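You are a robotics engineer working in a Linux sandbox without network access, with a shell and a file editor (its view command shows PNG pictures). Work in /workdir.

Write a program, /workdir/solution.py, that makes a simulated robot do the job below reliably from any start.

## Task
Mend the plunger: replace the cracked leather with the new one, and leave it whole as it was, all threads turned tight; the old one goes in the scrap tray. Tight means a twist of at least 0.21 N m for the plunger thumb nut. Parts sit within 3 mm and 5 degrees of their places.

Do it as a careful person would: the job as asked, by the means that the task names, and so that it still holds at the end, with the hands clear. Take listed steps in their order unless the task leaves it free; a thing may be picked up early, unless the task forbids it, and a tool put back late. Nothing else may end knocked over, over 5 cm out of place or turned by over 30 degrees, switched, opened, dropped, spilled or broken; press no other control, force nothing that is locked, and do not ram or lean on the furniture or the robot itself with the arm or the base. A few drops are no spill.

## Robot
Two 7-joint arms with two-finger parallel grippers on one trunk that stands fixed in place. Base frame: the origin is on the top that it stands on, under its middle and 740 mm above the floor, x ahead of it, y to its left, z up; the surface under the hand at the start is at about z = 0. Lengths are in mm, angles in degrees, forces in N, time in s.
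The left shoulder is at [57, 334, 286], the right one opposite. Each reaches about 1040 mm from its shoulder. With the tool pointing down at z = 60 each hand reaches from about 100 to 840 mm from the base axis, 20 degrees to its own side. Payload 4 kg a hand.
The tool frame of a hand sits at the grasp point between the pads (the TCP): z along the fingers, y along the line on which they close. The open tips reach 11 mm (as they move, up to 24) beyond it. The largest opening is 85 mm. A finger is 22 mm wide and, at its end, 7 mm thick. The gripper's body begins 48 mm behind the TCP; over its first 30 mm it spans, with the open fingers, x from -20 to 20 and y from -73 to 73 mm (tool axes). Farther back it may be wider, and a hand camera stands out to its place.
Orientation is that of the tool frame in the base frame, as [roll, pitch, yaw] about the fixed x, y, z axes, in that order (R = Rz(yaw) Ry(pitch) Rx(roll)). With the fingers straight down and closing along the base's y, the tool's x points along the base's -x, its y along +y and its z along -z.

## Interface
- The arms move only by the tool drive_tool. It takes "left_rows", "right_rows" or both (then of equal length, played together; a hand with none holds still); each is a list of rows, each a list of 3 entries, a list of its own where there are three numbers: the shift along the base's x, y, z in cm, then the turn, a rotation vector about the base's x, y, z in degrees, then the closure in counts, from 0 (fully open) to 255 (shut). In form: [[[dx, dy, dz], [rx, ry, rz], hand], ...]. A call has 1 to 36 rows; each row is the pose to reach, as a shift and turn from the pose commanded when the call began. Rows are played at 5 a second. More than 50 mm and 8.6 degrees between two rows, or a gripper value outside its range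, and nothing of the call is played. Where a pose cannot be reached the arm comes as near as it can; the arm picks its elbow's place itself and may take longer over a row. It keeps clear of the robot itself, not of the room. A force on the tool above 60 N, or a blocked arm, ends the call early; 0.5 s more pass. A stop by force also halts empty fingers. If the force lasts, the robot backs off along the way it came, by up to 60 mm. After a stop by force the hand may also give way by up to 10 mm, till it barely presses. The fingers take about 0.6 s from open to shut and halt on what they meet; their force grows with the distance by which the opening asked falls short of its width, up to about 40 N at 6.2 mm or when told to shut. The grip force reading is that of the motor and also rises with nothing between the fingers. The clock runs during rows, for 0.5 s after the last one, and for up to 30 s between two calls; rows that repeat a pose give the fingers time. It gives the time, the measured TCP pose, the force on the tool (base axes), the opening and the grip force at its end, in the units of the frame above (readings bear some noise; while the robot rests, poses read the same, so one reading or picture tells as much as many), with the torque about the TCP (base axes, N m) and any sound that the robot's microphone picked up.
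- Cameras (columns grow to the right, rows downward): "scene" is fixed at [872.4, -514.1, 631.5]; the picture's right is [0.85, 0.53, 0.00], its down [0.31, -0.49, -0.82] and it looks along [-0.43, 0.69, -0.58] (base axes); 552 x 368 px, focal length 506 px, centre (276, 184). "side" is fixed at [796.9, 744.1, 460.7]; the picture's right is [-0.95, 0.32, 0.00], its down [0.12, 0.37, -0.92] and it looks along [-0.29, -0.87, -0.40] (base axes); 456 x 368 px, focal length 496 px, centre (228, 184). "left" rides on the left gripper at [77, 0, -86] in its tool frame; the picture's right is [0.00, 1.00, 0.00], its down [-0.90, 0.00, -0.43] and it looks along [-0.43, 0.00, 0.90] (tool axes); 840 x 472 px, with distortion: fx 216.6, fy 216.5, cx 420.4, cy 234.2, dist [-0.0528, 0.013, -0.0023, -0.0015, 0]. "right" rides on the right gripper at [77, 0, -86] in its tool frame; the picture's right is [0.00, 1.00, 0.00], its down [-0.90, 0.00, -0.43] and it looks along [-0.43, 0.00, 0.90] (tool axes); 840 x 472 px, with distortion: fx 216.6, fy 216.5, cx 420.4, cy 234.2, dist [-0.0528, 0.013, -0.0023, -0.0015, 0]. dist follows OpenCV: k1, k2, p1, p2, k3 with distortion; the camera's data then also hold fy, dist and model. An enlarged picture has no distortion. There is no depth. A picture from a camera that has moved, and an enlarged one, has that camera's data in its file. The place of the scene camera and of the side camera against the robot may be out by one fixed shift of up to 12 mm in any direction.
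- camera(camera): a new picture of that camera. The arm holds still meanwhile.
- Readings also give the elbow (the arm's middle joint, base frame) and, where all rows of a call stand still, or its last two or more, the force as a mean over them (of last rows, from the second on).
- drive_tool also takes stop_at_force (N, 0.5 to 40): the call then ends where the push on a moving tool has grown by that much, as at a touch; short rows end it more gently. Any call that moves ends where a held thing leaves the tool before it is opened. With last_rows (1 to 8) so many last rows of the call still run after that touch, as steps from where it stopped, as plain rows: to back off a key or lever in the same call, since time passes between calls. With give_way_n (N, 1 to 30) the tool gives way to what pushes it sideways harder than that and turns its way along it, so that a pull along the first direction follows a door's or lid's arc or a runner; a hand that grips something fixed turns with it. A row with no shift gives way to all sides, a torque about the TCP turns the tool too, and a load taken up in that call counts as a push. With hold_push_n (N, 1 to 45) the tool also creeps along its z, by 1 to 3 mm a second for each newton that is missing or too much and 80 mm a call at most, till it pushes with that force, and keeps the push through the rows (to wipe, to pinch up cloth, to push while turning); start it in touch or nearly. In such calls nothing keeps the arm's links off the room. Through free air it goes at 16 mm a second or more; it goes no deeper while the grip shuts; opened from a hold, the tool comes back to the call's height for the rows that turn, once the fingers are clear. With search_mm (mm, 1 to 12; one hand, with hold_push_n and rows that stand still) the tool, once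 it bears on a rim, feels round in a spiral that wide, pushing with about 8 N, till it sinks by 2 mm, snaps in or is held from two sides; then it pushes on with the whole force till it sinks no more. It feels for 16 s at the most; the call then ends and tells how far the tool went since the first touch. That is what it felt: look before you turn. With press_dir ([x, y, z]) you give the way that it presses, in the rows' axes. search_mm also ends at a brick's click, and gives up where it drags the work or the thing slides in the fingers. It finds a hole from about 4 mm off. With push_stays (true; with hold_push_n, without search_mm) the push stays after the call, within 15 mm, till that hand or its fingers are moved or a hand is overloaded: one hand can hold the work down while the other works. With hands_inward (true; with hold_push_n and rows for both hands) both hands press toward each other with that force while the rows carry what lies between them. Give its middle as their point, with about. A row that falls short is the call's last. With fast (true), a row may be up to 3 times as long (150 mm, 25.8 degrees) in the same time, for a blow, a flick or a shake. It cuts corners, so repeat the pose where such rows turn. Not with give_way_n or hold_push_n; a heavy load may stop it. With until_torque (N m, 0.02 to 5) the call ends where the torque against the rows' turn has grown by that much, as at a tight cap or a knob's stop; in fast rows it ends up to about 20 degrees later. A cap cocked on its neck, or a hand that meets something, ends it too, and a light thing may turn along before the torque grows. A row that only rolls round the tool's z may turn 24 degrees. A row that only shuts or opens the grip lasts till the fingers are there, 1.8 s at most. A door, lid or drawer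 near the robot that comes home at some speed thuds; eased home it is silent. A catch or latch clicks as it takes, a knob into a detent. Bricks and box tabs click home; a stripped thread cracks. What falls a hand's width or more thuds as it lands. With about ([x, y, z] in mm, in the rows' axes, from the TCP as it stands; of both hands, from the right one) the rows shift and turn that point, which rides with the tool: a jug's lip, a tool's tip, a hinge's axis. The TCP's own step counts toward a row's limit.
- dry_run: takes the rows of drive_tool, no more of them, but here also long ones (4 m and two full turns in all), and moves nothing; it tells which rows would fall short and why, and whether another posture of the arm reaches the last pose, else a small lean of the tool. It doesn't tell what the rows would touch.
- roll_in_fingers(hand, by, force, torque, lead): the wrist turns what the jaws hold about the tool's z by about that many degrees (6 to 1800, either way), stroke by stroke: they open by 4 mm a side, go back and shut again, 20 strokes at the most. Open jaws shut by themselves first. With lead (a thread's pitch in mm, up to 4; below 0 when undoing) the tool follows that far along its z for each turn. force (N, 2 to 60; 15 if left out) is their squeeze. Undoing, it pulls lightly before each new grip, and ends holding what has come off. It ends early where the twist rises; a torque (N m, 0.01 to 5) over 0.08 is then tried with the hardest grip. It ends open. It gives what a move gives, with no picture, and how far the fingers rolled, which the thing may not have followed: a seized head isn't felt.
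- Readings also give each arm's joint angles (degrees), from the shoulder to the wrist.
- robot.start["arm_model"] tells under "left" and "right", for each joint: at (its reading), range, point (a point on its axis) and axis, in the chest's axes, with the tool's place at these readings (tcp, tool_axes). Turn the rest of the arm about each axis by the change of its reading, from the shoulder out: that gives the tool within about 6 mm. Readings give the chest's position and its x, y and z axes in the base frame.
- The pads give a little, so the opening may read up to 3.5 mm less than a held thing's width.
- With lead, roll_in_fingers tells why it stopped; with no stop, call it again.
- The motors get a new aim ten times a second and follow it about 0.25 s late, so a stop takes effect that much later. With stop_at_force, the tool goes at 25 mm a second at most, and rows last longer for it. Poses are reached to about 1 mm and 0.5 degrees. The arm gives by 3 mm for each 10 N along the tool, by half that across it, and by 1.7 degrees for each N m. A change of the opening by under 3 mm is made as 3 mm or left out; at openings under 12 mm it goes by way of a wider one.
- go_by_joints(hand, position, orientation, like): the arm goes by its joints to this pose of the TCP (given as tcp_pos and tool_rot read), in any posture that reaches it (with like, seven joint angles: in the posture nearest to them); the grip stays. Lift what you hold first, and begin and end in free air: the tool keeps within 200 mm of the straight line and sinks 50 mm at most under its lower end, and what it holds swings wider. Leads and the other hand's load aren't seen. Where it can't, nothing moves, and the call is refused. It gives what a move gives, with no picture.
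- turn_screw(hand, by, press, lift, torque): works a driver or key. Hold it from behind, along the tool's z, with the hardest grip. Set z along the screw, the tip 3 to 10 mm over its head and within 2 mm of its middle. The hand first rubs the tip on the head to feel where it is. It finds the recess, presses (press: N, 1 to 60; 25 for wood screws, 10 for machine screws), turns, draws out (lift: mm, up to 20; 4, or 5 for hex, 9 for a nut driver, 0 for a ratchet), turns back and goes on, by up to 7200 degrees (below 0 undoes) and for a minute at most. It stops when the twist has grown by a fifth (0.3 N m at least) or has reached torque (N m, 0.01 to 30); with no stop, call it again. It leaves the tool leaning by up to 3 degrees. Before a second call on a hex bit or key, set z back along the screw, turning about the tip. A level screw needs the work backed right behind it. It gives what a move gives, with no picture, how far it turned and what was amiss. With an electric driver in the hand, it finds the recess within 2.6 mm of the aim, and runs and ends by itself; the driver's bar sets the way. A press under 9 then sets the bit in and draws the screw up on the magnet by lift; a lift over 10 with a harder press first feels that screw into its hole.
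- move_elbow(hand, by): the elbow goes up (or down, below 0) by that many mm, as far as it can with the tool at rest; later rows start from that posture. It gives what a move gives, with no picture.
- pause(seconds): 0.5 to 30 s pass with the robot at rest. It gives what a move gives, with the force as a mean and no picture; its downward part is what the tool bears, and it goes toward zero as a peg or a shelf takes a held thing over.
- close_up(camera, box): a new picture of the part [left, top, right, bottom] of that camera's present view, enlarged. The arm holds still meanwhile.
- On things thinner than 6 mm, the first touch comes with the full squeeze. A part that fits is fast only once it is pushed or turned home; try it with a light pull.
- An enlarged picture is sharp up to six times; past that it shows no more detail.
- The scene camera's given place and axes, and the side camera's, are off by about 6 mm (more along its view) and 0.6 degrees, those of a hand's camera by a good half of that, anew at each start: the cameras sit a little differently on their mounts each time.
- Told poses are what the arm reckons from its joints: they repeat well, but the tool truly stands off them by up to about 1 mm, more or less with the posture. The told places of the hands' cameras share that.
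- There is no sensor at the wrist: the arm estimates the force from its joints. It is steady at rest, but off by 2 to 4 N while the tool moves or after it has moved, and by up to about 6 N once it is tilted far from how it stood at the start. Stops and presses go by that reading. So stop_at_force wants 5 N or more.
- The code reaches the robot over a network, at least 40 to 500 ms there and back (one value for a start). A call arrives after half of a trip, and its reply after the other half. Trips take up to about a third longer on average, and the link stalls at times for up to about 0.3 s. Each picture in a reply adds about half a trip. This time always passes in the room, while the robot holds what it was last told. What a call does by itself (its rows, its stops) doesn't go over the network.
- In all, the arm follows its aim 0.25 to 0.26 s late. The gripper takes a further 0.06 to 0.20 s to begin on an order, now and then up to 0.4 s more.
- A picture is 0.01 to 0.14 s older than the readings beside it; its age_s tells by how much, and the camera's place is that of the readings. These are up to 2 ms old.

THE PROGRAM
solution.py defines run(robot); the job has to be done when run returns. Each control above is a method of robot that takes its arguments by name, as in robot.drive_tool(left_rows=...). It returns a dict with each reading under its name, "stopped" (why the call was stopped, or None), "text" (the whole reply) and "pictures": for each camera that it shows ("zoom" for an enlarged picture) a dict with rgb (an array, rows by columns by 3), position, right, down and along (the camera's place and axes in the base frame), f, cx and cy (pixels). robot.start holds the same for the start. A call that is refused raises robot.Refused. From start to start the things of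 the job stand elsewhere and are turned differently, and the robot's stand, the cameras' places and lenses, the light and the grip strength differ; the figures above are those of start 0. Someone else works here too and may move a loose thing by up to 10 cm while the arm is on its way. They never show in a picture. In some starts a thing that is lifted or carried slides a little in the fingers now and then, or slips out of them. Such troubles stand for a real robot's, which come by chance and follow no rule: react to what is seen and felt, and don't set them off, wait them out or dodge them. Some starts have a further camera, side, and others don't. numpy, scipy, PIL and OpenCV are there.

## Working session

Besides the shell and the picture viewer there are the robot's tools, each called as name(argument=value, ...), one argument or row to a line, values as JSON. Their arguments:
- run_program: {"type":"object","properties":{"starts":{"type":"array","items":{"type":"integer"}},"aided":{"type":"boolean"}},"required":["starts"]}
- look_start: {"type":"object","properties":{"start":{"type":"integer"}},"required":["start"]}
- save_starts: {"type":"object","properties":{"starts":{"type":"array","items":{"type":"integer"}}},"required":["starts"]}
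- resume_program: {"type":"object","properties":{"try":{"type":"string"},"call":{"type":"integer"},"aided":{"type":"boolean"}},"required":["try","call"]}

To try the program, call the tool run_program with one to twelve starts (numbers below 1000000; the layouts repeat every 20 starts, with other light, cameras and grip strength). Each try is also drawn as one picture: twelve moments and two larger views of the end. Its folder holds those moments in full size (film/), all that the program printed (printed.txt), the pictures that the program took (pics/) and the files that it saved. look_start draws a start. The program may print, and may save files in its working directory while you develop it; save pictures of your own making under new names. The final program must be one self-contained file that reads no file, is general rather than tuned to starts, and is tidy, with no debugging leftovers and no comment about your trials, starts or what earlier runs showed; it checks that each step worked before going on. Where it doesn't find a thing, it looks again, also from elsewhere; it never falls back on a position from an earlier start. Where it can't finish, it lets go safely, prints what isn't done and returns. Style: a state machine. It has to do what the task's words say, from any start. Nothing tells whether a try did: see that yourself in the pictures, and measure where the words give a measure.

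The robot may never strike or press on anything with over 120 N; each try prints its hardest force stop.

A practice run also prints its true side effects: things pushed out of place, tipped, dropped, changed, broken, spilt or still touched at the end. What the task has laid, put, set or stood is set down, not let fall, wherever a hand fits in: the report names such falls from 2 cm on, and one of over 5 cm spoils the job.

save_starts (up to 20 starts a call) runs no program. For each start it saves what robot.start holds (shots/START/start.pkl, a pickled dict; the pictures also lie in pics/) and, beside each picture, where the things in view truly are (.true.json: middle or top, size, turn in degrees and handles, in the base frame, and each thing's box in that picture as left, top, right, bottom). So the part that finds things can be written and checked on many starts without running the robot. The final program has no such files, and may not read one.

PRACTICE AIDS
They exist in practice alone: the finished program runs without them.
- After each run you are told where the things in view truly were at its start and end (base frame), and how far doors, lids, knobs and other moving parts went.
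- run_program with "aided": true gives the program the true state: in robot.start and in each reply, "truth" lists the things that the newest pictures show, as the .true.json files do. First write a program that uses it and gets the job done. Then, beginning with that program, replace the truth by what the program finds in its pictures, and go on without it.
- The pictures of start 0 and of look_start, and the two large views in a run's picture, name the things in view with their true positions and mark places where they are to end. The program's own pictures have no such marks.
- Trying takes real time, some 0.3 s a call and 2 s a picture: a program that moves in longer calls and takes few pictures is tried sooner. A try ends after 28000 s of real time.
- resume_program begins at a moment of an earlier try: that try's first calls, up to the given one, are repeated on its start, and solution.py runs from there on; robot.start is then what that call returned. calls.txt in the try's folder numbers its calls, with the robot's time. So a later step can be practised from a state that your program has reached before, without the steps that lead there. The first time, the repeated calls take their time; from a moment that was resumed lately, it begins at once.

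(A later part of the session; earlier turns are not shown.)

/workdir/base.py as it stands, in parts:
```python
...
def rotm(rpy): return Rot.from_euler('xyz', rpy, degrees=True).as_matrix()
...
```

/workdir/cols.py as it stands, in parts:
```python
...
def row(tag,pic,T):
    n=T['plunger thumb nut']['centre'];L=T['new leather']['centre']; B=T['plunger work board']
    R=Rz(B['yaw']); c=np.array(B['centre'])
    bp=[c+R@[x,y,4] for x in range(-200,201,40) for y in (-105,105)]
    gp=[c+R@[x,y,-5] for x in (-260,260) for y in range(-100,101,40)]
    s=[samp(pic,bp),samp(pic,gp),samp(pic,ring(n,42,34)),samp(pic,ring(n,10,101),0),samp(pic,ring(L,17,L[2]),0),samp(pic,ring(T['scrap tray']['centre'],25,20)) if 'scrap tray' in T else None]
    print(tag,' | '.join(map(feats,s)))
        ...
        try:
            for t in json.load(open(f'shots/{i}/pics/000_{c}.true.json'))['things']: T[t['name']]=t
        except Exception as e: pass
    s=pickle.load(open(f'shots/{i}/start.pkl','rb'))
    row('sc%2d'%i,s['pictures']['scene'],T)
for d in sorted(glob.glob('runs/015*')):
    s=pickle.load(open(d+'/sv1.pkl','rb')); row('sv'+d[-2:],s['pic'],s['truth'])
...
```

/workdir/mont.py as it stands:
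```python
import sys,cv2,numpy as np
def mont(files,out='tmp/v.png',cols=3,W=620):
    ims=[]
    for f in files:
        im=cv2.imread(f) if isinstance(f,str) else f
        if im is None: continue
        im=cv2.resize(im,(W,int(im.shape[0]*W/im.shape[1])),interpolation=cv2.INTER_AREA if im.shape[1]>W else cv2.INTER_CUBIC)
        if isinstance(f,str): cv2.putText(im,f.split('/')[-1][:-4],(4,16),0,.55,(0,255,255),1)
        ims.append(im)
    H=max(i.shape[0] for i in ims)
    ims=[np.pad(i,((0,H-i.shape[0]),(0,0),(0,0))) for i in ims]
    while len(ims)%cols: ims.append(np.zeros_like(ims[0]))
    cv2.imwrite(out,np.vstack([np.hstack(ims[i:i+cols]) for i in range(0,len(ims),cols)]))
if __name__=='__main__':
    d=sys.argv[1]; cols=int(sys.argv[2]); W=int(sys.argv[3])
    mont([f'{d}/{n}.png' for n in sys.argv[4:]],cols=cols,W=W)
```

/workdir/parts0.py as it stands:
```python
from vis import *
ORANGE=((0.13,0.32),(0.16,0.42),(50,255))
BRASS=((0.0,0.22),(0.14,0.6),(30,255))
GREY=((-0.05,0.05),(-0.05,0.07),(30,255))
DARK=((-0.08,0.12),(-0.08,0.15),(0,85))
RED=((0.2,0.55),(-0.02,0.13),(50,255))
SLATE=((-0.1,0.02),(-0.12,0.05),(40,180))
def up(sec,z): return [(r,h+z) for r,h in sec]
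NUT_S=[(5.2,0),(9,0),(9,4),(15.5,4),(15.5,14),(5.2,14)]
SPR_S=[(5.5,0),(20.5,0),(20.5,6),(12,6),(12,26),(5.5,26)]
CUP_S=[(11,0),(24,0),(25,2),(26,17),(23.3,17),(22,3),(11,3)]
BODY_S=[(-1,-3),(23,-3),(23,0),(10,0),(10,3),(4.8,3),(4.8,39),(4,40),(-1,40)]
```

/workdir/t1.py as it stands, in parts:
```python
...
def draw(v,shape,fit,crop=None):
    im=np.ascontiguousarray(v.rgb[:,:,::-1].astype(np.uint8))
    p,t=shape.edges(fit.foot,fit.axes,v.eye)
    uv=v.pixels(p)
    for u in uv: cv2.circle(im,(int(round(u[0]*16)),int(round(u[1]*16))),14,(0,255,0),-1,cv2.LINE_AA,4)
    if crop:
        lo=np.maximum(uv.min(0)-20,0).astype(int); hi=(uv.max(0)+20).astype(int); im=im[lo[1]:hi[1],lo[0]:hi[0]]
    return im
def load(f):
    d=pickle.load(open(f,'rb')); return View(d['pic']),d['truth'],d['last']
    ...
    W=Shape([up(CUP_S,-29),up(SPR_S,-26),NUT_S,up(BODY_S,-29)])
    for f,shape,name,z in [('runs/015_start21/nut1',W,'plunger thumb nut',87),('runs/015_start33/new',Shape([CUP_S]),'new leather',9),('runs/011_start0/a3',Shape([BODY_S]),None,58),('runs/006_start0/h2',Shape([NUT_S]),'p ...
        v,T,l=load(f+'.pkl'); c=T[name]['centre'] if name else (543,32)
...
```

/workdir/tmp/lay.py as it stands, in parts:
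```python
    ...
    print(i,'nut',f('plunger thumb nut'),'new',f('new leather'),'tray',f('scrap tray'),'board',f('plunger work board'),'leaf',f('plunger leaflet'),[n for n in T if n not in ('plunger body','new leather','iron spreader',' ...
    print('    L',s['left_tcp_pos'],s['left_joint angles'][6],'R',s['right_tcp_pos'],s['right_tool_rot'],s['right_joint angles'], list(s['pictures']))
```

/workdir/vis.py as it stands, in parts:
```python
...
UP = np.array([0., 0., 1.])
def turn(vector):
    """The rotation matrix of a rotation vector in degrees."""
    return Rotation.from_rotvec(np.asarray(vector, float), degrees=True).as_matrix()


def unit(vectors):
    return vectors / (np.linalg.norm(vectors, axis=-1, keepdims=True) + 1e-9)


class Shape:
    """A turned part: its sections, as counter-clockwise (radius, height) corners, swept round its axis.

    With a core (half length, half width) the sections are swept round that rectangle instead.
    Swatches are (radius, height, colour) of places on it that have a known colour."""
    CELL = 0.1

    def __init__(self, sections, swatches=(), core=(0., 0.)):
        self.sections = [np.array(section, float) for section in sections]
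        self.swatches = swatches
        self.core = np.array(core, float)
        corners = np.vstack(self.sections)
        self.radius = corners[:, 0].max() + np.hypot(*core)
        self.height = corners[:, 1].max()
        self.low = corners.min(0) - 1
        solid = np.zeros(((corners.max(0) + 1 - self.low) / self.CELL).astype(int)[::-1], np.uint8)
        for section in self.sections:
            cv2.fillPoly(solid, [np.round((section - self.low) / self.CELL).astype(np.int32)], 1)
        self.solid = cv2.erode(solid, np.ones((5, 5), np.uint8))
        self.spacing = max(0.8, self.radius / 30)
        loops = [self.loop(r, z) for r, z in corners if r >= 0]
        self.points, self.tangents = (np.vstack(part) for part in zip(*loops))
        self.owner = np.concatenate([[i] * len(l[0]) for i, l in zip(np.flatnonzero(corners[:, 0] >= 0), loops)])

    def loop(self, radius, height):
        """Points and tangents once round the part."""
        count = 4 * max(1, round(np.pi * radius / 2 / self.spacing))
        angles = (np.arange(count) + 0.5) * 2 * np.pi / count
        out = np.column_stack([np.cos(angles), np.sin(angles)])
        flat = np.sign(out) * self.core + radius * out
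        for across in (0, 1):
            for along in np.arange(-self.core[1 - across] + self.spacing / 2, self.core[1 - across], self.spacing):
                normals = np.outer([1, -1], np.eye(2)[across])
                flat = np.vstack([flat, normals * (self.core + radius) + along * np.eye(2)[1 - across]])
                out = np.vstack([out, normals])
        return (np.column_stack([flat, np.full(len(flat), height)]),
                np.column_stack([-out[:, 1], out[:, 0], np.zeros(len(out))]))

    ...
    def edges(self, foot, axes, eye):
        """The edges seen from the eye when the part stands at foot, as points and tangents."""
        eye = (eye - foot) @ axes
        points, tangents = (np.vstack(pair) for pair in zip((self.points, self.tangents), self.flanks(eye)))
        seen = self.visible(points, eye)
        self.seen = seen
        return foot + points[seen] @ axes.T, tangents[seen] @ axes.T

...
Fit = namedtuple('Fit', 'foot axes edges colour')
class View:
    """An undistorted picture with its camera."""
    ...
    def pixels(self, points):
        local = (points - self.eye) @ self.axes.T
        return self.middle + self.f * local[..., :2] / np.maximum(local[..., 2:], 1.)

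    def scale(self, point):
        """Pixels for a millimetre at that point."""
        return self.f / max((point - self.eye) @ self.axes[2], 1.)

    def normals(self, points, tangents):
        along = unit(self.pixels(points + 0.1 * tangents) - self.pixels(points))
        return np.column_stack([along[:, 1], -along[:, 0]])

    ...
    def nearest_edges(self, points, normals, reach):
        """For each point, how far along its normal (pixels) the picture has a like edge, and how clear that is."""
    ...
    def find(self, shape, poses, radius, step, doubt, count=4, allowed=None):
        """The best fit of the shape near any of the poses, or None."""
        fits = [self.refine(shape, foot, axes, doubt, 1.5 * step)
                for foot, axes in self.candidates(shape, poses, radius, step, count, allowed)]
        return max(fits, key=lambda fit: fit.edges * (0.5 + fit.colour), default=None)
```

View /workdir/tmp/v.png

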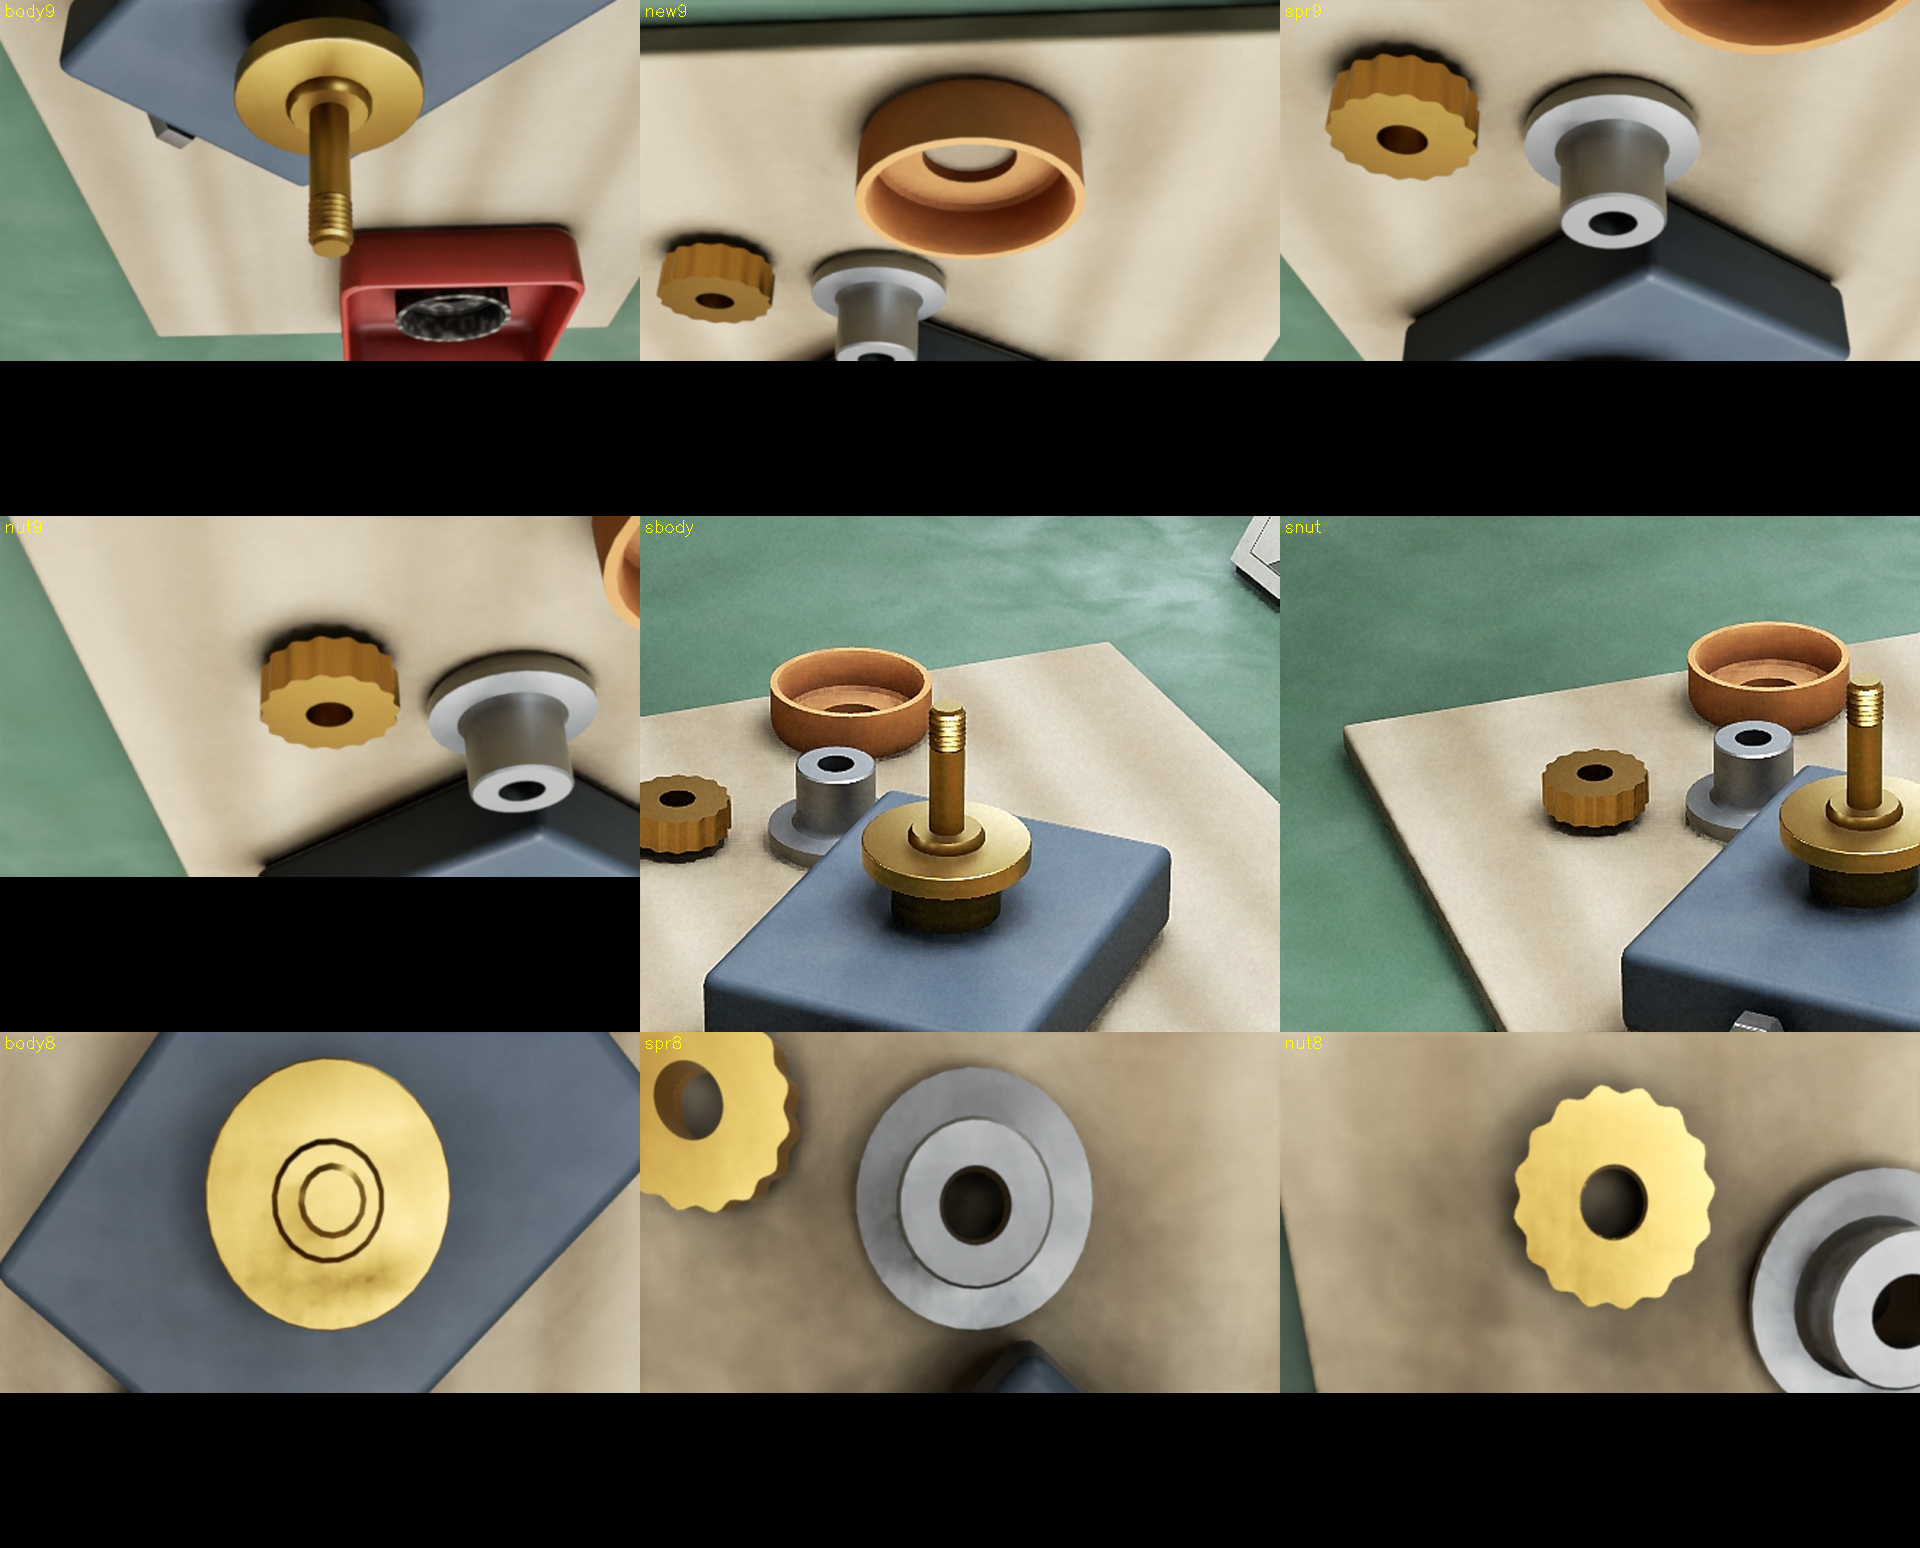

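```bash
cd /workdir && cat > bundle.py <<'E'
from parts0 import *
from t1 import draw
from base import rotm
from mont import mont
import pickle, copy
from scipy.optimize import least_squares
from scipy.sparse import lil_matrix
S={'nut':[(5.2,0),(9,0),(9,4),(15.4,4),(15.4,14),(5.2,14)],
'spr':[(5.6,0),(19.8,0),(20.5,1),(20.5,6),(13.5,6),(12,7.5),(12,25),(11.3,26),(5.6,26)],
'new':[(11,0),(24.5,0),(25.5,1.5),(26,17),(23.3,17),(22.7,4),(21.5,3),(11,3)],
'body':[(-1,-6),(23,-6),(23,-.8),(22.4,0),(10.4,0),(10.4,2.2),(9.6,3),(4.7,3),(5,39),(4,40),(-1,40)]}
S={k:np.array(v,float) for k,v in S.items()}
P={'body':[543,32,58],'new':[517,-135,9],'spr':[545,-64,9],'nut':[590,-79,9]}
P={k:np.array(v,float) for k,v in P.items()}
V=[]
for n in P:
    for k in range(10):
        d=pickle.load(open(f'runs/016_start0/{n}{k}.pkl','rb')); v=View(d['pic']); v.R=rotm(d['last']['right_tool_rot']); v.eye0=v.eye.copy(); v.ax0=v.axes.copy(); V.append((n,k,v))
cam=np.zeros(6); noise=np.zeros((len(V),3))
def setcam(v,cam,nz):
    v.eye=v.eye0+v.R@cam[:3]+nz; v.axes=v.ax0@turn(v.R@cam[3:]).T
I=np.eye(3)
# initial: fit each and solve the camera shift
A=[];b=[]
for i,(n,k,v) in enumerate(V):
    f=v.find(Shape([S[n]]),[(P[n],I)],12,1.,(9,9,4,.01,.01,.01)); A.append(v.R); b.append(P[n]-f.foot)
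cam[:3]=np.linalg.lstsq(np.vstack(A),np.concatenate(b),rcond=None)[0]; print(cam)
S0=copy.deepcopy(S); P0=copy.deepcopy(P)
names=list(P)
def pack(): return np.concatenate([cam,noise.ravel()]+[P[n] for n in names]+[S[n].ravel() for n in names])
def unpack(x):
    c=x[:6]; nz=x[6:6+noise.size].reshape(-1,3); o=6+noise.size; p={};s={}
    for n in names: p[n]=x[o:o+3]; o+=3
    for n in names: s[n]=x[o:o+S[n].size].reshape(-1,2); o+=S[n].size
    return c,nz,p,s
for it,reach in enumerate((2,1.2,.8,.5,.4,.35)):
    obs=[]
    for i,(n,k,v) in enumerate(V):
        setcam(v,cam,noise[i]); sh=Shape([S[n]]); pts,tan=sh.edges(P[n],I,v.eye); m=sh.seen[:len(sh.points)]; pts,tan=pts[:m.sum()],tan[:m.sum()]; own=sh.owner[m]
        nr=v.normals(pts,tan); r=reach if n!='nut' else max(reach,.8); off,cl=v.nearest_edges(pts,nr,r*v.scale(P[n])); g=cl>.3
        obs.append((own[g],unit((pts-P[n])[:,:2])[g],nr[g],(v.pixels(pts)+nr*off[:,None])[g],cl[g]))
    def res(x):
        c,nz,p,s=unpack(x); out=[]
        for i,(n,k,v) in enumerate(V):
            setcam(v,c,nz[i]); own,d,nr,uv,cl=obs[i]
            X=p[n]+np.column_stack([d*s[n][own,:1],s[n][own,1]])
            e=((v.pixels(X)-uv)*nr).sum(1)/v.scale(P0[n]); sc=.5*reach if n!='nut' else .6
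            out.append(cl*np.sign(e)*sc*np.sqrt(np.log1p((e/sc)**2))/.5)
        out+=[nz.ravel()/.25,c[3:]/.5]+[(s[n]-S0[n]).ravel()/.6 for n in names]+[[(p[n][2]-P0[n][2])/.02] for n in names]
        out+=[[(s[n][:,1].max()-S0[n][:,1].max())/.25] for n in names]
        return np.concatenate(out)
    r=least_squares(res,pack(),max_nfev=4); cam,noise,P,S=unpack(r.x); print(it,r.cost,cam.round(2),noise.std(0).round(2))
np.set_printoptions(suppress=True)
for j,n in enumerate(names):
    cnt=sum(np.bincount(obs[i][0],minlength=len(S[n])) for i in range(len(V)) if V[i][0]==n)
    print(n,P[n].round(2),[(tuple(map(float,q.round(2))),int(c)) for q,c in zip(S[n],cnt)])
print(noise.round(1).reshape(4,10,3).transpose(1,0,2).reshape(10,12))
ims=[]
for i,(n,k,v) in enumerate(V):
    setcam(v,cam,noise[i])
    if k in(0,9): ims.append(draw(v,Shape([S[n]]),Fit(P[n],I,0,0),1))
mont(ims,cols=4,W=480)
pickle.dump((cam,P,S),open('tmp/bundle.pkl','wb'))
E
time python3 bundle.py
```

```text
[-2.15649335 -2.13254771  0.84836354  0.          0.          0.        ]
0 5740.359626257874 [-2.27 -2.29  2.42 -0.02 -0.08  0.25] [0.22 0.3  0.23]
1 1830.1453672849368 [-1.53 -2.58  1.22 -0.12 -0.18  0.3 ] [0.11 0.19 0.14]
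2 896.355376781171 [-1.44 -2.61  0.84 -0.13 -0.16  0.29] [0.11 0.16 0.14]
3 591.2980897994814 [-1.51 -2.59  0.7  -0.12 -0.12  0.29] [0.11 0.15 0.12]
4 517.3117836511124 [-1.5  -2.57  0.68 -0.11 -0.12  0.29] [0.11 0.15 0.11]
5 486.9171604930714 [-1.49 -2.57  0.68 -0.11 -0.12  0.29] [0.11 0.14 0.11]
body [543.86  32.7   58.  ] [((-1.0, -6.0), 0), ((22.74, -6.42), 684), ((22.64, -0.29), 1665), ((22.64, -0.28), 1665), ((10.44, 0.3), 677), ((10.45, 0.4), 680), ((9.3, 3.08), 573), ((4.7, 3.14), 160), ((4.0, 39.87), 306), ((4.0, 39.89), 305), ((-1.0, 40.0), 0)]
new [ 518.17 -134.21    9.  ] [((11.3, -0.45), 400), ((24.63, -0.91), 270), ((25.54, 1.98), 588), ((25.94, 16.77), 1844), ((23.62, 16.83), 1699), ((22.25, 4.85), 994), ((22.25, 4.84), 993), ((11.09, 3.3), 765)]
spr [545.53 -62.67   9.  ] [((5.54, 0.01), 57), ((19.6, -0.65), 324), ((19.71, -0.44), 343), ((20.48, 5.91), 1356), ((13.39, 6.96), 602), ((13.39, 6.99), 605), ((11.39, 25.97), 867), ((11.39, 25.98), 867), ((5.43, 25.98), 440)]
nut [590.61 -78.15   9.  ] [((5.87, -0.96), 129), ((9.0, -0.0), 0), ((9.0, 4.0), 0), ((15.62, 3.91), 495), ((15.53, 13.84), 1157), ((5.36, 13.96), 439)]
[[ 0.   0.2 -0.4 -0.2  0.1  0.1 -0.1 -0.1 -0.1  0.1 -0.2  0. ]
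 [ 0.1  0.1 -0.   0.   0.3  0.  -0.1  0.1 -0.1  0.   0.3 -0. ]
 [-0.1 -0.3 -0.2  0.1  0.1  0.  -0.   0.   0.1 -0.1 -0.2  0.1]
 [-0.  -0.1  0.1 -0.1 -0.1 -0.   0.  -0.1  0.1 -0.1 -0.1  0. ]
 [ 0.1 -0.   0.2  0.2 -0.  -0.1 -0.1 -0.1  0.  -0.   0.1  0. ]
 [ 0.   0.1  0.1  0.  -0.1  0.1  0.1 -0.1  0.1  0.1  0.  -0.1]
 [-0.2 -0.1  0.1 -0.1 -0.1 -0.1 -0.1  0.1  0.  -0.2 -0.1  0.1]
 [ 0.1 -0.2  0.  -0.   0.1  0.   0.1  0.2  0.  -0.1  0.   0. ]
 [-0.1  0.2  0.1  0.  -0.3 -0.2 -0.  -0.2 -0.  -0.   0.1 -0.1]
 [ 0.1  0.1 -0.  -0.   0.  -0.1  0.2  0.1 -0.1  0.2  0.1  0.1]]
real	0m39.112s
user	0m43.130s
sys	0m2.832s
```

View /workdir/tmp/v.png

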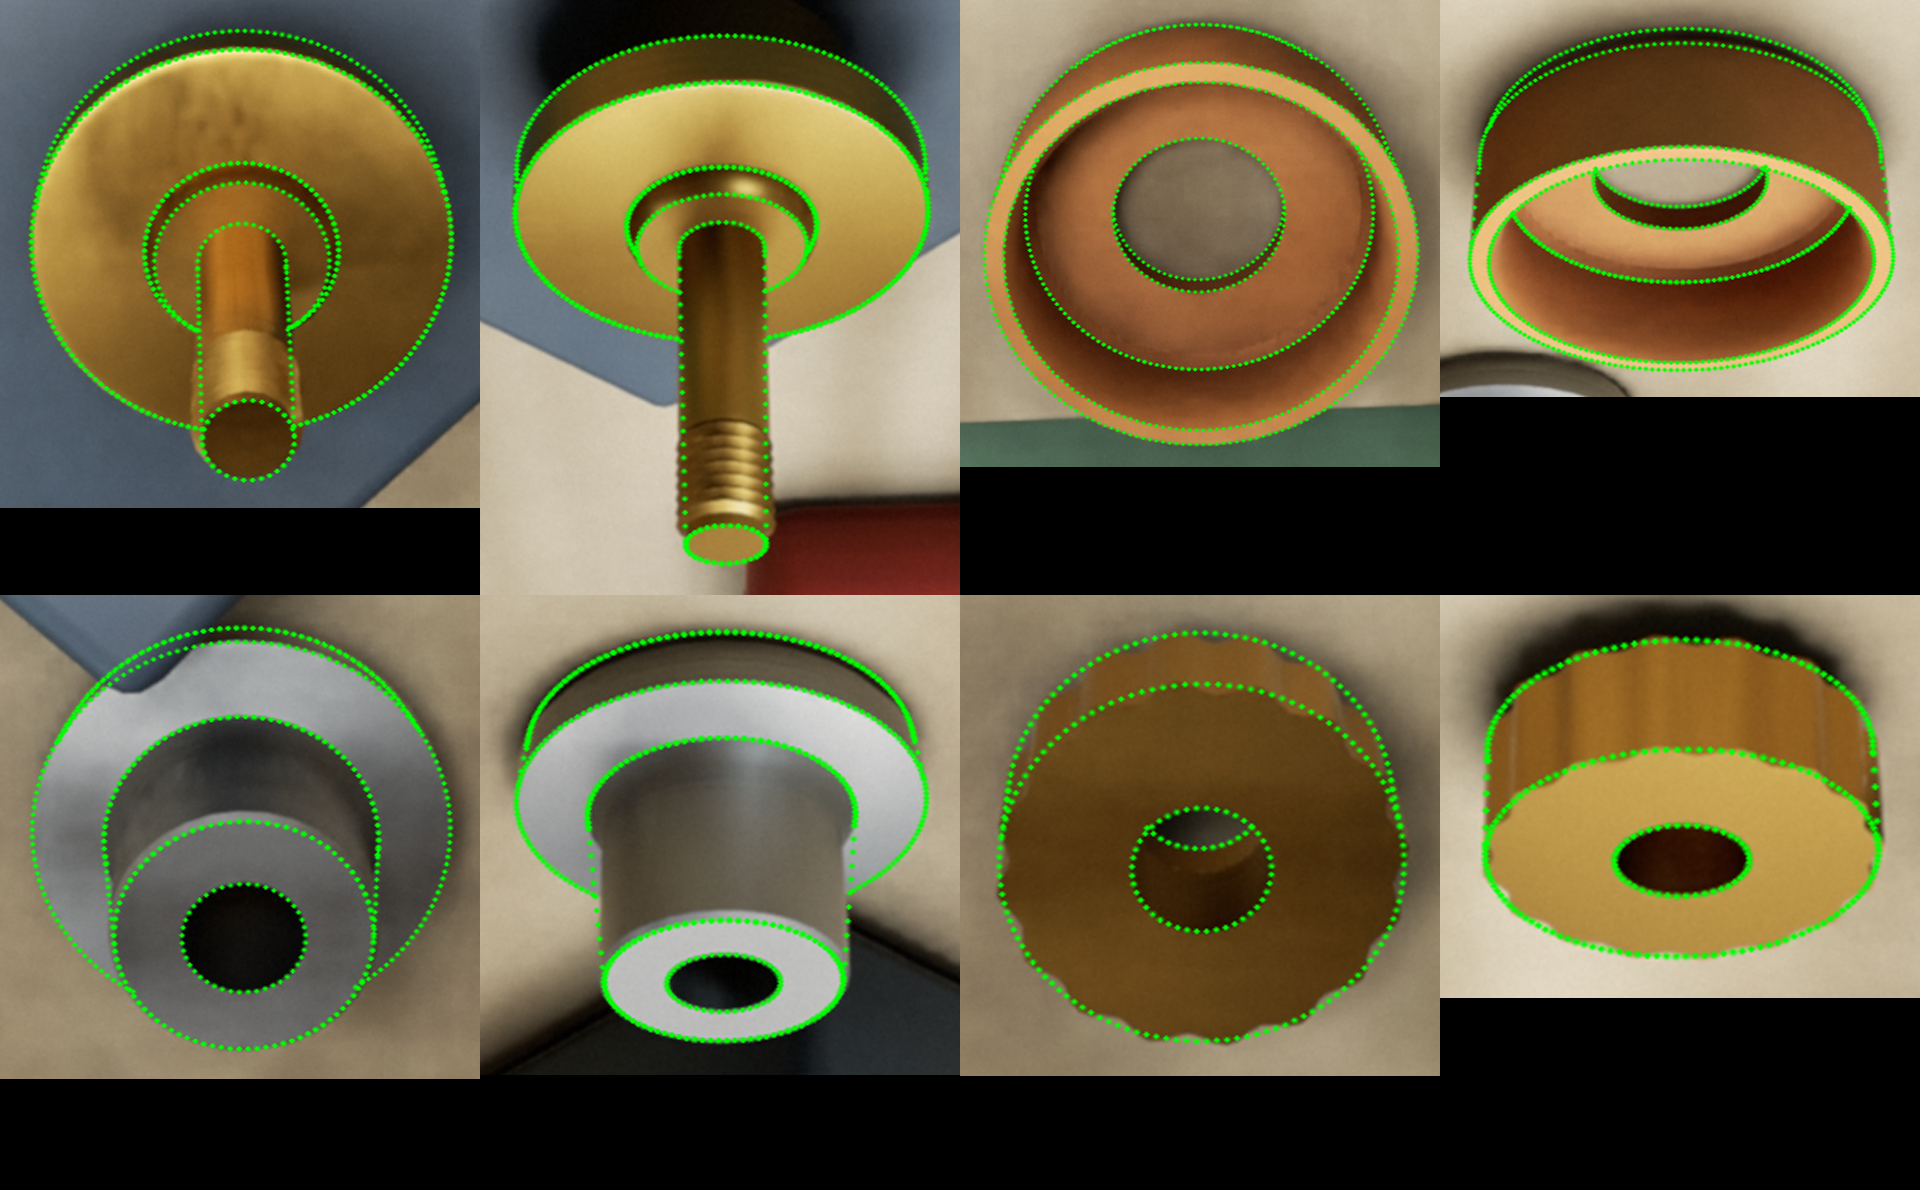

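```bash
cd /workdir && python3 - <<'E'
s=open('vis.py').read()
s=s.replace('''    With a core (half length, half width) the sections are swept round that rectangle instead.
    Swatches are (radius, height, colour) of places on it that have a known colour."""''','''    A corner with a third entry is too soft to show as an edge. With a core (half length, half width) the
    sections are swept round that rectangle. Swatches are (radius, height, colour) of places of known colour."""''')
s=s.replace("self.sections = [np.array(section, float) for section in sections]","self.sections = [np.array([corner[:2] for corner in section], float) for section in sections]")
s=s.replace('''        loops = [self.loop(r, z) for r, z in corners if r >= 0]
''','''        loops = [self.loop(*corner) for section in sections for corner in section if len(corner) == 2]
''')
s=s.replace('''        self.owner = np.concatenate([[i] * len(l[0]) for i, l in zip(np.flatnonzero(corners[:, 0] >= 0), loops)])
''','')
s=s.replace("        self.seen = seen\n","")
s=s.replace("count = 4 * max(1, round(np.pi * radius / 2 / self.spacing))","count = 4 * max(round(np.pi * radius / 2 / self.spacing), 0 if self.core.any() else 3)")
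open('vis2.py','w').write(s)
E
cat > parts.py <<'E'
from vis2 import *

# Colours, as bounds of redness, yellowness and brightness.
ORANGE = ((0.13, 0.32), (0.16, 0.42), (50, 255))
BRASS = ((0.0, 0.22), (0.14, 0.7), (25, 255))
IRON = ((-0.05, 0.05), (-0.05, 0.07), (25, 255))
BLACK = ((-0.08, 0.12), (-0.08, 0.15), (0, 85))
RED = ((0.2, 0.55), (-0.02, 0.13), (50, 255))
SLATE = ((-0.1, 0.02), (-0.12, 0.05), (40, 180))
WOOD = ((0.0, 0.1), (0.04, 0.17), (100, 255))
FELT = ((-0.2, -0.03), (0.0, 0.17), (50, 220))

SOFT = 'soft'
NUT_SECTION = [(5.35, 0), (9, 0), (9, 3.9), (15.55, 3.9), (15.55, 13.9), (5.35, 13.9)]
SPREADER_SECTION = [(5.45, 0), (19.7, 0), (20.5, 5.9), (13.4, 7), (12, 8.5, SOFT), (12, 25.4, SOFT), (11.4, 26),
                    (5.45, 26)]
CUP_SECTION = [(11.2, 0), (24.3, 0, SOFT), (25.5, 2), (25.95, 16.8), (23.6, 16.8), (22.25, 4.85), (21, 3.3, SOFT),
               (11.1, 3.3)]
STUD_SECTION = [(-1, -6.3, SOFT), (22.7, -6.3), (22.7, -0.2), (10.4, 0.3), (9.3, 3), (4.6, 3), (4.6, 28, SOFT),
                (5, 28.5, SOFT), (5, 39, SOFT), (4, 40), (-1, 40, SOFT)]


def raised(section, by):
    return [(corner[0], corner[1] + by, *corner[2:]) for corner in section]


BOARD = Shape([[(-1, 0, SOFT), (0.1, 0, SOFT), (0.1, 9), (-1, 9, SOFT)]], [(-15, 9.1, WOOD), (25, 0, FELT)], (230, 120))
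BLOCK = Shape([[(-1, 0, SOFT), (3, 0), (3, 23, SOFT), (2.4, 24.4), (1, 25, SOFT), (-1, 25, SOFT)]], [(-5, 25.1, SLATE)], (57, 42))
TRAY = Shape([[(-1, 0, SOFT), (12, 0), (12, 28), (9, 28, SOFT), (9, 4, SOFT), (-1, 4, SOFT)]], [(0, 4.1, RED), (10.5, 28, RED)], (38, 38))
NUT = Shape([NUT_SECTION], [(10.5, 14, BRASS), (12.5, 3.8, BRASS)])
SPREADER = Shape([SPREADER_SECTION], [(17, 6.6, IRON), (8.5, 26, IRON), (12, 0, IRON)])
NEW = Shape([CUP_SECTION], [(17, 3.4, ORANGE), (25.9, 10, ORANGE), (17, 0, ORANGE)])
OLD = Shape([CUP_SECTION], [(17, 3.4, BLACK), (25.9, 10, BLACK), (17, 0, BLACK)])
E
cat > t2.py <<'E'
from parts import *
import pickle,json,glob,time,sys
from mont import mont
from t1 import draw
def yaws(foot,n,span): return [(np.array(foot,float),turn(UP*a)) for a in np.arange(n)*span/n]
def yaw(f): return np.degrees(np.arctan2(f.axes[1,0],f.axes[0,0]))
items=[]
for i in range(20):
    T={}
    for c in ('scene','side','left','right'):
        try:
            for t in json.load(open(f'shots/{i}/pics/000_{c}.true.json'))['things']: T[t['name']]=t
        except Exception as e: pass
    s=pickle.load(open(f'shots/{i}/start.pkl','rb'))
    if sys.argv[1] in s['pictures']: items.append((i,s['pictures'][sys.argv[1]],T))
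for d in sorted(glob.glob('runs/015*')):
    if sys.argv[1]=='side': break
    s=pickle.load(open(d+'/%s.pkl'%sys.argv[1],'rb')); items.append((d[-2:],s['pic'],s['truth']))
ims=[]
for tag,pic,T in items:
    t0=time.time(); v=View(pic); out=[str(tag)]
    def rep(n,f,per):
        if f is None: out.append('None'); return
        t=T.get(n); e=f.foot[:2]-t['centre'][:2] if t else f.foot[:2]
        out.append('%4.0f %4.0f %3.0f e%.2f c%.2f'%(*e,((yaw(f)-t['yaw']+per/2)%per-per/2) if t and per else 0,f.edges,f.colour))
    b=v.find(BOARD,yaws([550,0,0],36,180),400,12,(30,30,.01,.01,.01,5)); rep('plunger work board',b,180)
    near=lambda m:(lambda p:(np.abs((p-b.foot)@b.axes)[:,:2]<BOARD.core+m).all(1))
    c=b.foot+[0,0,9]
    k=v.find(BLOCK,yaws(c,18,180),300,5,(10,10,.01,.01,.01,8),allowed=near(20)); rep('plunger thumb nut',k,180)
    r=v.find(TRAY,yaws(c,9,90),380,5,(10,10,.01,.01,.01,8),allowed=near(110)); rep('scrap tray',r,90)
    l=v.find(NEW,yaws(c,1,90),400,2.5,(10,10,3,6,6,.01),allowed=near(130)); rep('new leather',l,0)
    print(' | '.join(out),'%.1fs'%(time.time()-t0))
    im=np.ascontiguousarray(v.rgb[:,:,::-1].astype(np.uint8))
    for sh,f in ((BOARD,b),(BLOCK,k),(TRAY,r),(NEW,l)):
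        if f is None: continue
        for u in v.pixels(sh.edges(f.foot,f.axes,v.eye)[0]): cv2.circle(im,(int(u[0]*16),int(u[1]*16)),12,(255,0,255),-1,cv2.LINE_AA,4)
    ims.append(im)
mont(ims[:12],cols=4,W=480)
E
python3 t2.py scene
```

```text
Traceback (most recent call last):
  File "/workdir/t2.py", line 31, in <module>
    l=v.find(NEW,yaws(c,1,90),400,2.5,(10,10,3,6,6,.01),allowed=near(130)); rep('new leather',l,0)
  File "/workdir/vis2.py", line 220, in find
    for foot, axes in self.candidates(shape, poses, radius, step, count, allowed)]
                      ~~~~~~~~~~~~~~~^^^^^^^^^^^^^^^^^^^^^^^^^^^^^^^^^^^^^^^^^^^^
  File "/workdir/vis2.py", line 202, in candidates
    colour = self.colour_match(shape, foot, axes, some)
  File "/workdir/vis2.py", line 144, in colour_match
    shares = [self.likeness(colour, self.pixels(points + shifts[:, None])).mean(1)
              ~~~~~~~~~~~~~^^^^^^^^^^^^^^^^^^^^^^^^^^^^^^^^^^^^^^^^^^^^^^^
  File "/workdir/vis2.py", line 137, in likeness
    tint = self.sample(self.tint, pixels)
  File "/workdir/vis2.py", line 133, in sample
    return cv2.remap(image, pixels.astype(np.float32), None, cv2.INTER_LINEAR)
           ~~~~~~~~~^^^^^^^^^^^^^^^^^^^^^^^^^^^^^^^^^^^^^^^^^^^^^^^^^^^^^^^^^^
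cv2.error: OpenCV(4.12.0) /io/opencv/modules/imgproc/src/imgwarp.cpp:1713: error: (-215:Assertion failed) dst.cols < SHRT_MAX && dst.rows < SHRT_MAX && src.cols < SHRT_MAX && src.rows < SHRT_MAX in function 'remap'
```

```bash
cd /workdir && python3 - <<'E'
s=open('vis2.py').read()
s=s.replace('''        return cv2.remap(image, pixels.astype(np.float32), None, cv2.INTER_LINEAR)''','''        pixels = pixels.astype(np.float32)
        return np.concatenate([cv2.remap(image, pixels[row:row + 30000], None, cv2.INTER_LINEAR)
                               for row in range(0, len(pixels), 30000)])''')
open('vis2.py','w').write(s)
E
python3 t2.py scene
```

```text
0 |   -2  -20   1 e0.57 c0.87 |   -0  -20   1 e0.80 c0.98 |    5  -34   1 e0.71 c0.93 |    2  -21   0 e0.80 c0.88 3.4s
1 |    6    4  -0 e0.74 c0.89 |    3    3   1 e0.84 c1.00 |    9    7  -0 e0.63 c0.99 |   10   14   0 e0.68 c0.79 3.0s
2 |   -0    2  -0 e0.86 c0.75 |   -3    4  -0 e0.84 c0.89 |    1   -1  -1 e0.72 c0.98 |   -1    0   0 e0.82 c0.85 3.5s
3 |    3   21   1 e0.82 c0.99 |    2   22   0 e0.90 c0.88 |    2   22   0 e0.78 c0.90 |    5   27   0 e0.86 c1.00 2.4s
4 |    6   17   1 e0.86 c0.89 |    2   20   0 e0.86 c0.95 |    6   19   2 e0.77 c0.88 |    9   15   0 e0.76 c0.92 3.5s
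5 |    6   -7  -0 e0.90 c0.94 |    5  -10  -1 e0.85 c0.75 |    9   -4  -0 e0.67 c0.98 |    5   -8   0 e0.79 c0.96 2.3s
6 |    2   -4  -0 e0.94 c0.94 |    1   -7   0 e0.84 c0.86 |    3   -2  -1 e0.71 c1.00 |    6    7   0 e0.60 c0.65 2.4s
7 |    4    8  -0 e0.63 c0.94 |    1    6  -1 e0.86 c0.83 |    8    3  -3 e0.62 c0.99 |    4    7   0 e0.81 c0.97 2.6s
8 |  -10   -0  -0 e0.85 c0.86 |  -12   -4  -0 e0.88 c0.88 |  -10    1   0 e0.83 c1.00 |  -10   -4   0 e0.80 c0.96 3.0s
9 |    1   13  -1 e0.90 c0.89 |    0   16  -2 e0.84 c0.88 |    3   13  -2 e0.82 c0.90 |   -0   15   0 e0.73 c0.84 3.9s
10 |    3    8   0 e0.99 c0.90 |    1    8   0 e0.85 c0.79 |    4    8  -1 e0.71 c1.00 |    6    8   0 e0.81 c0.96 2.5s
11 |   -9   14  -0 e0.96 c0.94 |  -12   15  -1 e0.90 c0.88 |   -8   13  -1 e0.73 c0.97 |   -9   13   0 e0.85 c0.95 2.7s
12 |   -8   -3   0 e0.78 c0.87 |   -9   -0   1 e0.83 c0.88 |   -9   -3  -2 e0.72 c1.00 |   -9   -4   0 e0.77 c0.94 2.7s
13 |   -1   16   0 e0.71 c0.83 |   -3   17  -1 e0.84 c0.86 |    4   20  -3 e0.72 c0.90 |    2   25   0 e0.81 c0.82 2.8s
14 |   -5   -6   1 e0.86 c1.00 |  -11   -5   1 e0.86 c0.88 |  800 -143   0 e0.84 c1.00 |  -12   -7   0 e0.85 c0.89 2.9s
15 |    7    1   1 e0.93 c0.78 |    5   -1  -0 e0.85 c0.88 |    8    2   1 e0.74 c0.99 |    7   -0   0 e0.77 c0.92 3.1s
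16 |   -2    8   0 e0.90 c0.92 |   -3    8   2 e0.86 c1.00 |  830 -110   0 e0.68 c0.97 |    2    7   0 e0.79 c0.99 2.7s
17 |   -7   -7   0 e0.73 c0.72 |   -7   -7   1 e0.88 c1.00 |   -6   -1   1 e0.78 c1.00 |   -6   -7   0 e0.79 c0.91 2.4s
18 |  -10    5   0 e0.90 c0.94 |  -11    7  -0 e0.88 c0.66 |   -8    4  -2 e0.71 c1.00 |  -11    5   0 e0.72 c0.98 1.9s
19 |   -8   -9   0 e0.71 c0.89 |   -7   -6  -0 e0.85 c0.88 |   -6   -9  -2 e0.73 c0.76 |   -3   -9   0 e0.80 c0.95 2.0s
21 |    2  -12   1 e0.67 c0.92 |    1  -12   1 e0.83 c0.84 |    6  -18  -5 e0.61 c0.89 |    8  -13   0 e0.78 c0.82 3.1s
24 |   -4  -11   0 e0.76 c0.91 |   -5  -13   1 e0.90 c0.75 |   -0  -19   1 e0.67 c0.84 |   -1  -14   0 e0.80 c0.86 3.3s
26 |   -4   -8  -0 e0.77 c0.89 |   -5   -7  -0 e0.85 c0.88 |    1   -6   0 e0.70 c0.96 |   -2    3   0 e0.61 c0.91 2.1s
29 |   -0    3  -0 e0.92 c0.90 |   -1    1  -0 e0.91 c0.75 |    2    3  -0 e0.78 c1.00 |    2    5   0 e0.59 c0.89 2.0s
30 |    8    1  -1 e0.93 c0.90 |    6    3  -1 e0.82 c0.88 |   10   -4  -2 e0.65 c0.91 |    6    2   0 e0.77 c0.92 1.9s
32 |   -4  -10  -0 e0.84 c0.89 |   -5   -7   0 e0.84 c0.70 |   -2   -8   2 e0.72 c0.89 |   -1   -8   0 e0.79 c0.88 2.0s
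33 |   -5    8  -0 e0.84 c0.89 |   -7   10  -0 e0.88 c0.88 |   -5    7  -2 e0.73 c0.95 |   -5    8   0 e0.75 c0.93 1.9s
34 |   -3   17   0 e0.74 c0.96 |   -1   16   0 e0.87 c0.75 |  804 -126   0 e0.73 c0.98 |    4   12   0 e0.83 c0.94 2.7s
36 |   -3   -1   0 e0.92 c0.94 |   -4   -0   1 e0.90 c1.00 |  830 -119   0 e0.69 c1.00 |   -2   -2   0 e0.84 c0.99 2.2s
37 |   -2   10  -0 e0.88 c1.00 |   -2    9  -0 e0.88 c1.00 |   -1    9   0 e0.78 c0.89 |   -4   13   0 e0.74 c0.88 2.0s
38 |    4    4   0 e0.70 c0.94 |    6    5   0 e0.82 c1.00 |    5   10  -0 e0.69 c0.89 |    9   18   0 e0.75 c0.82 2.8s
39 |   -2    2  -0 e0.60 c0.89 |   -3    3  -0 e0.79 c0.75 |    2    4  -3 e0.63 c0.98 |    2   10   0 e0.82 c0.88 1.6s
```

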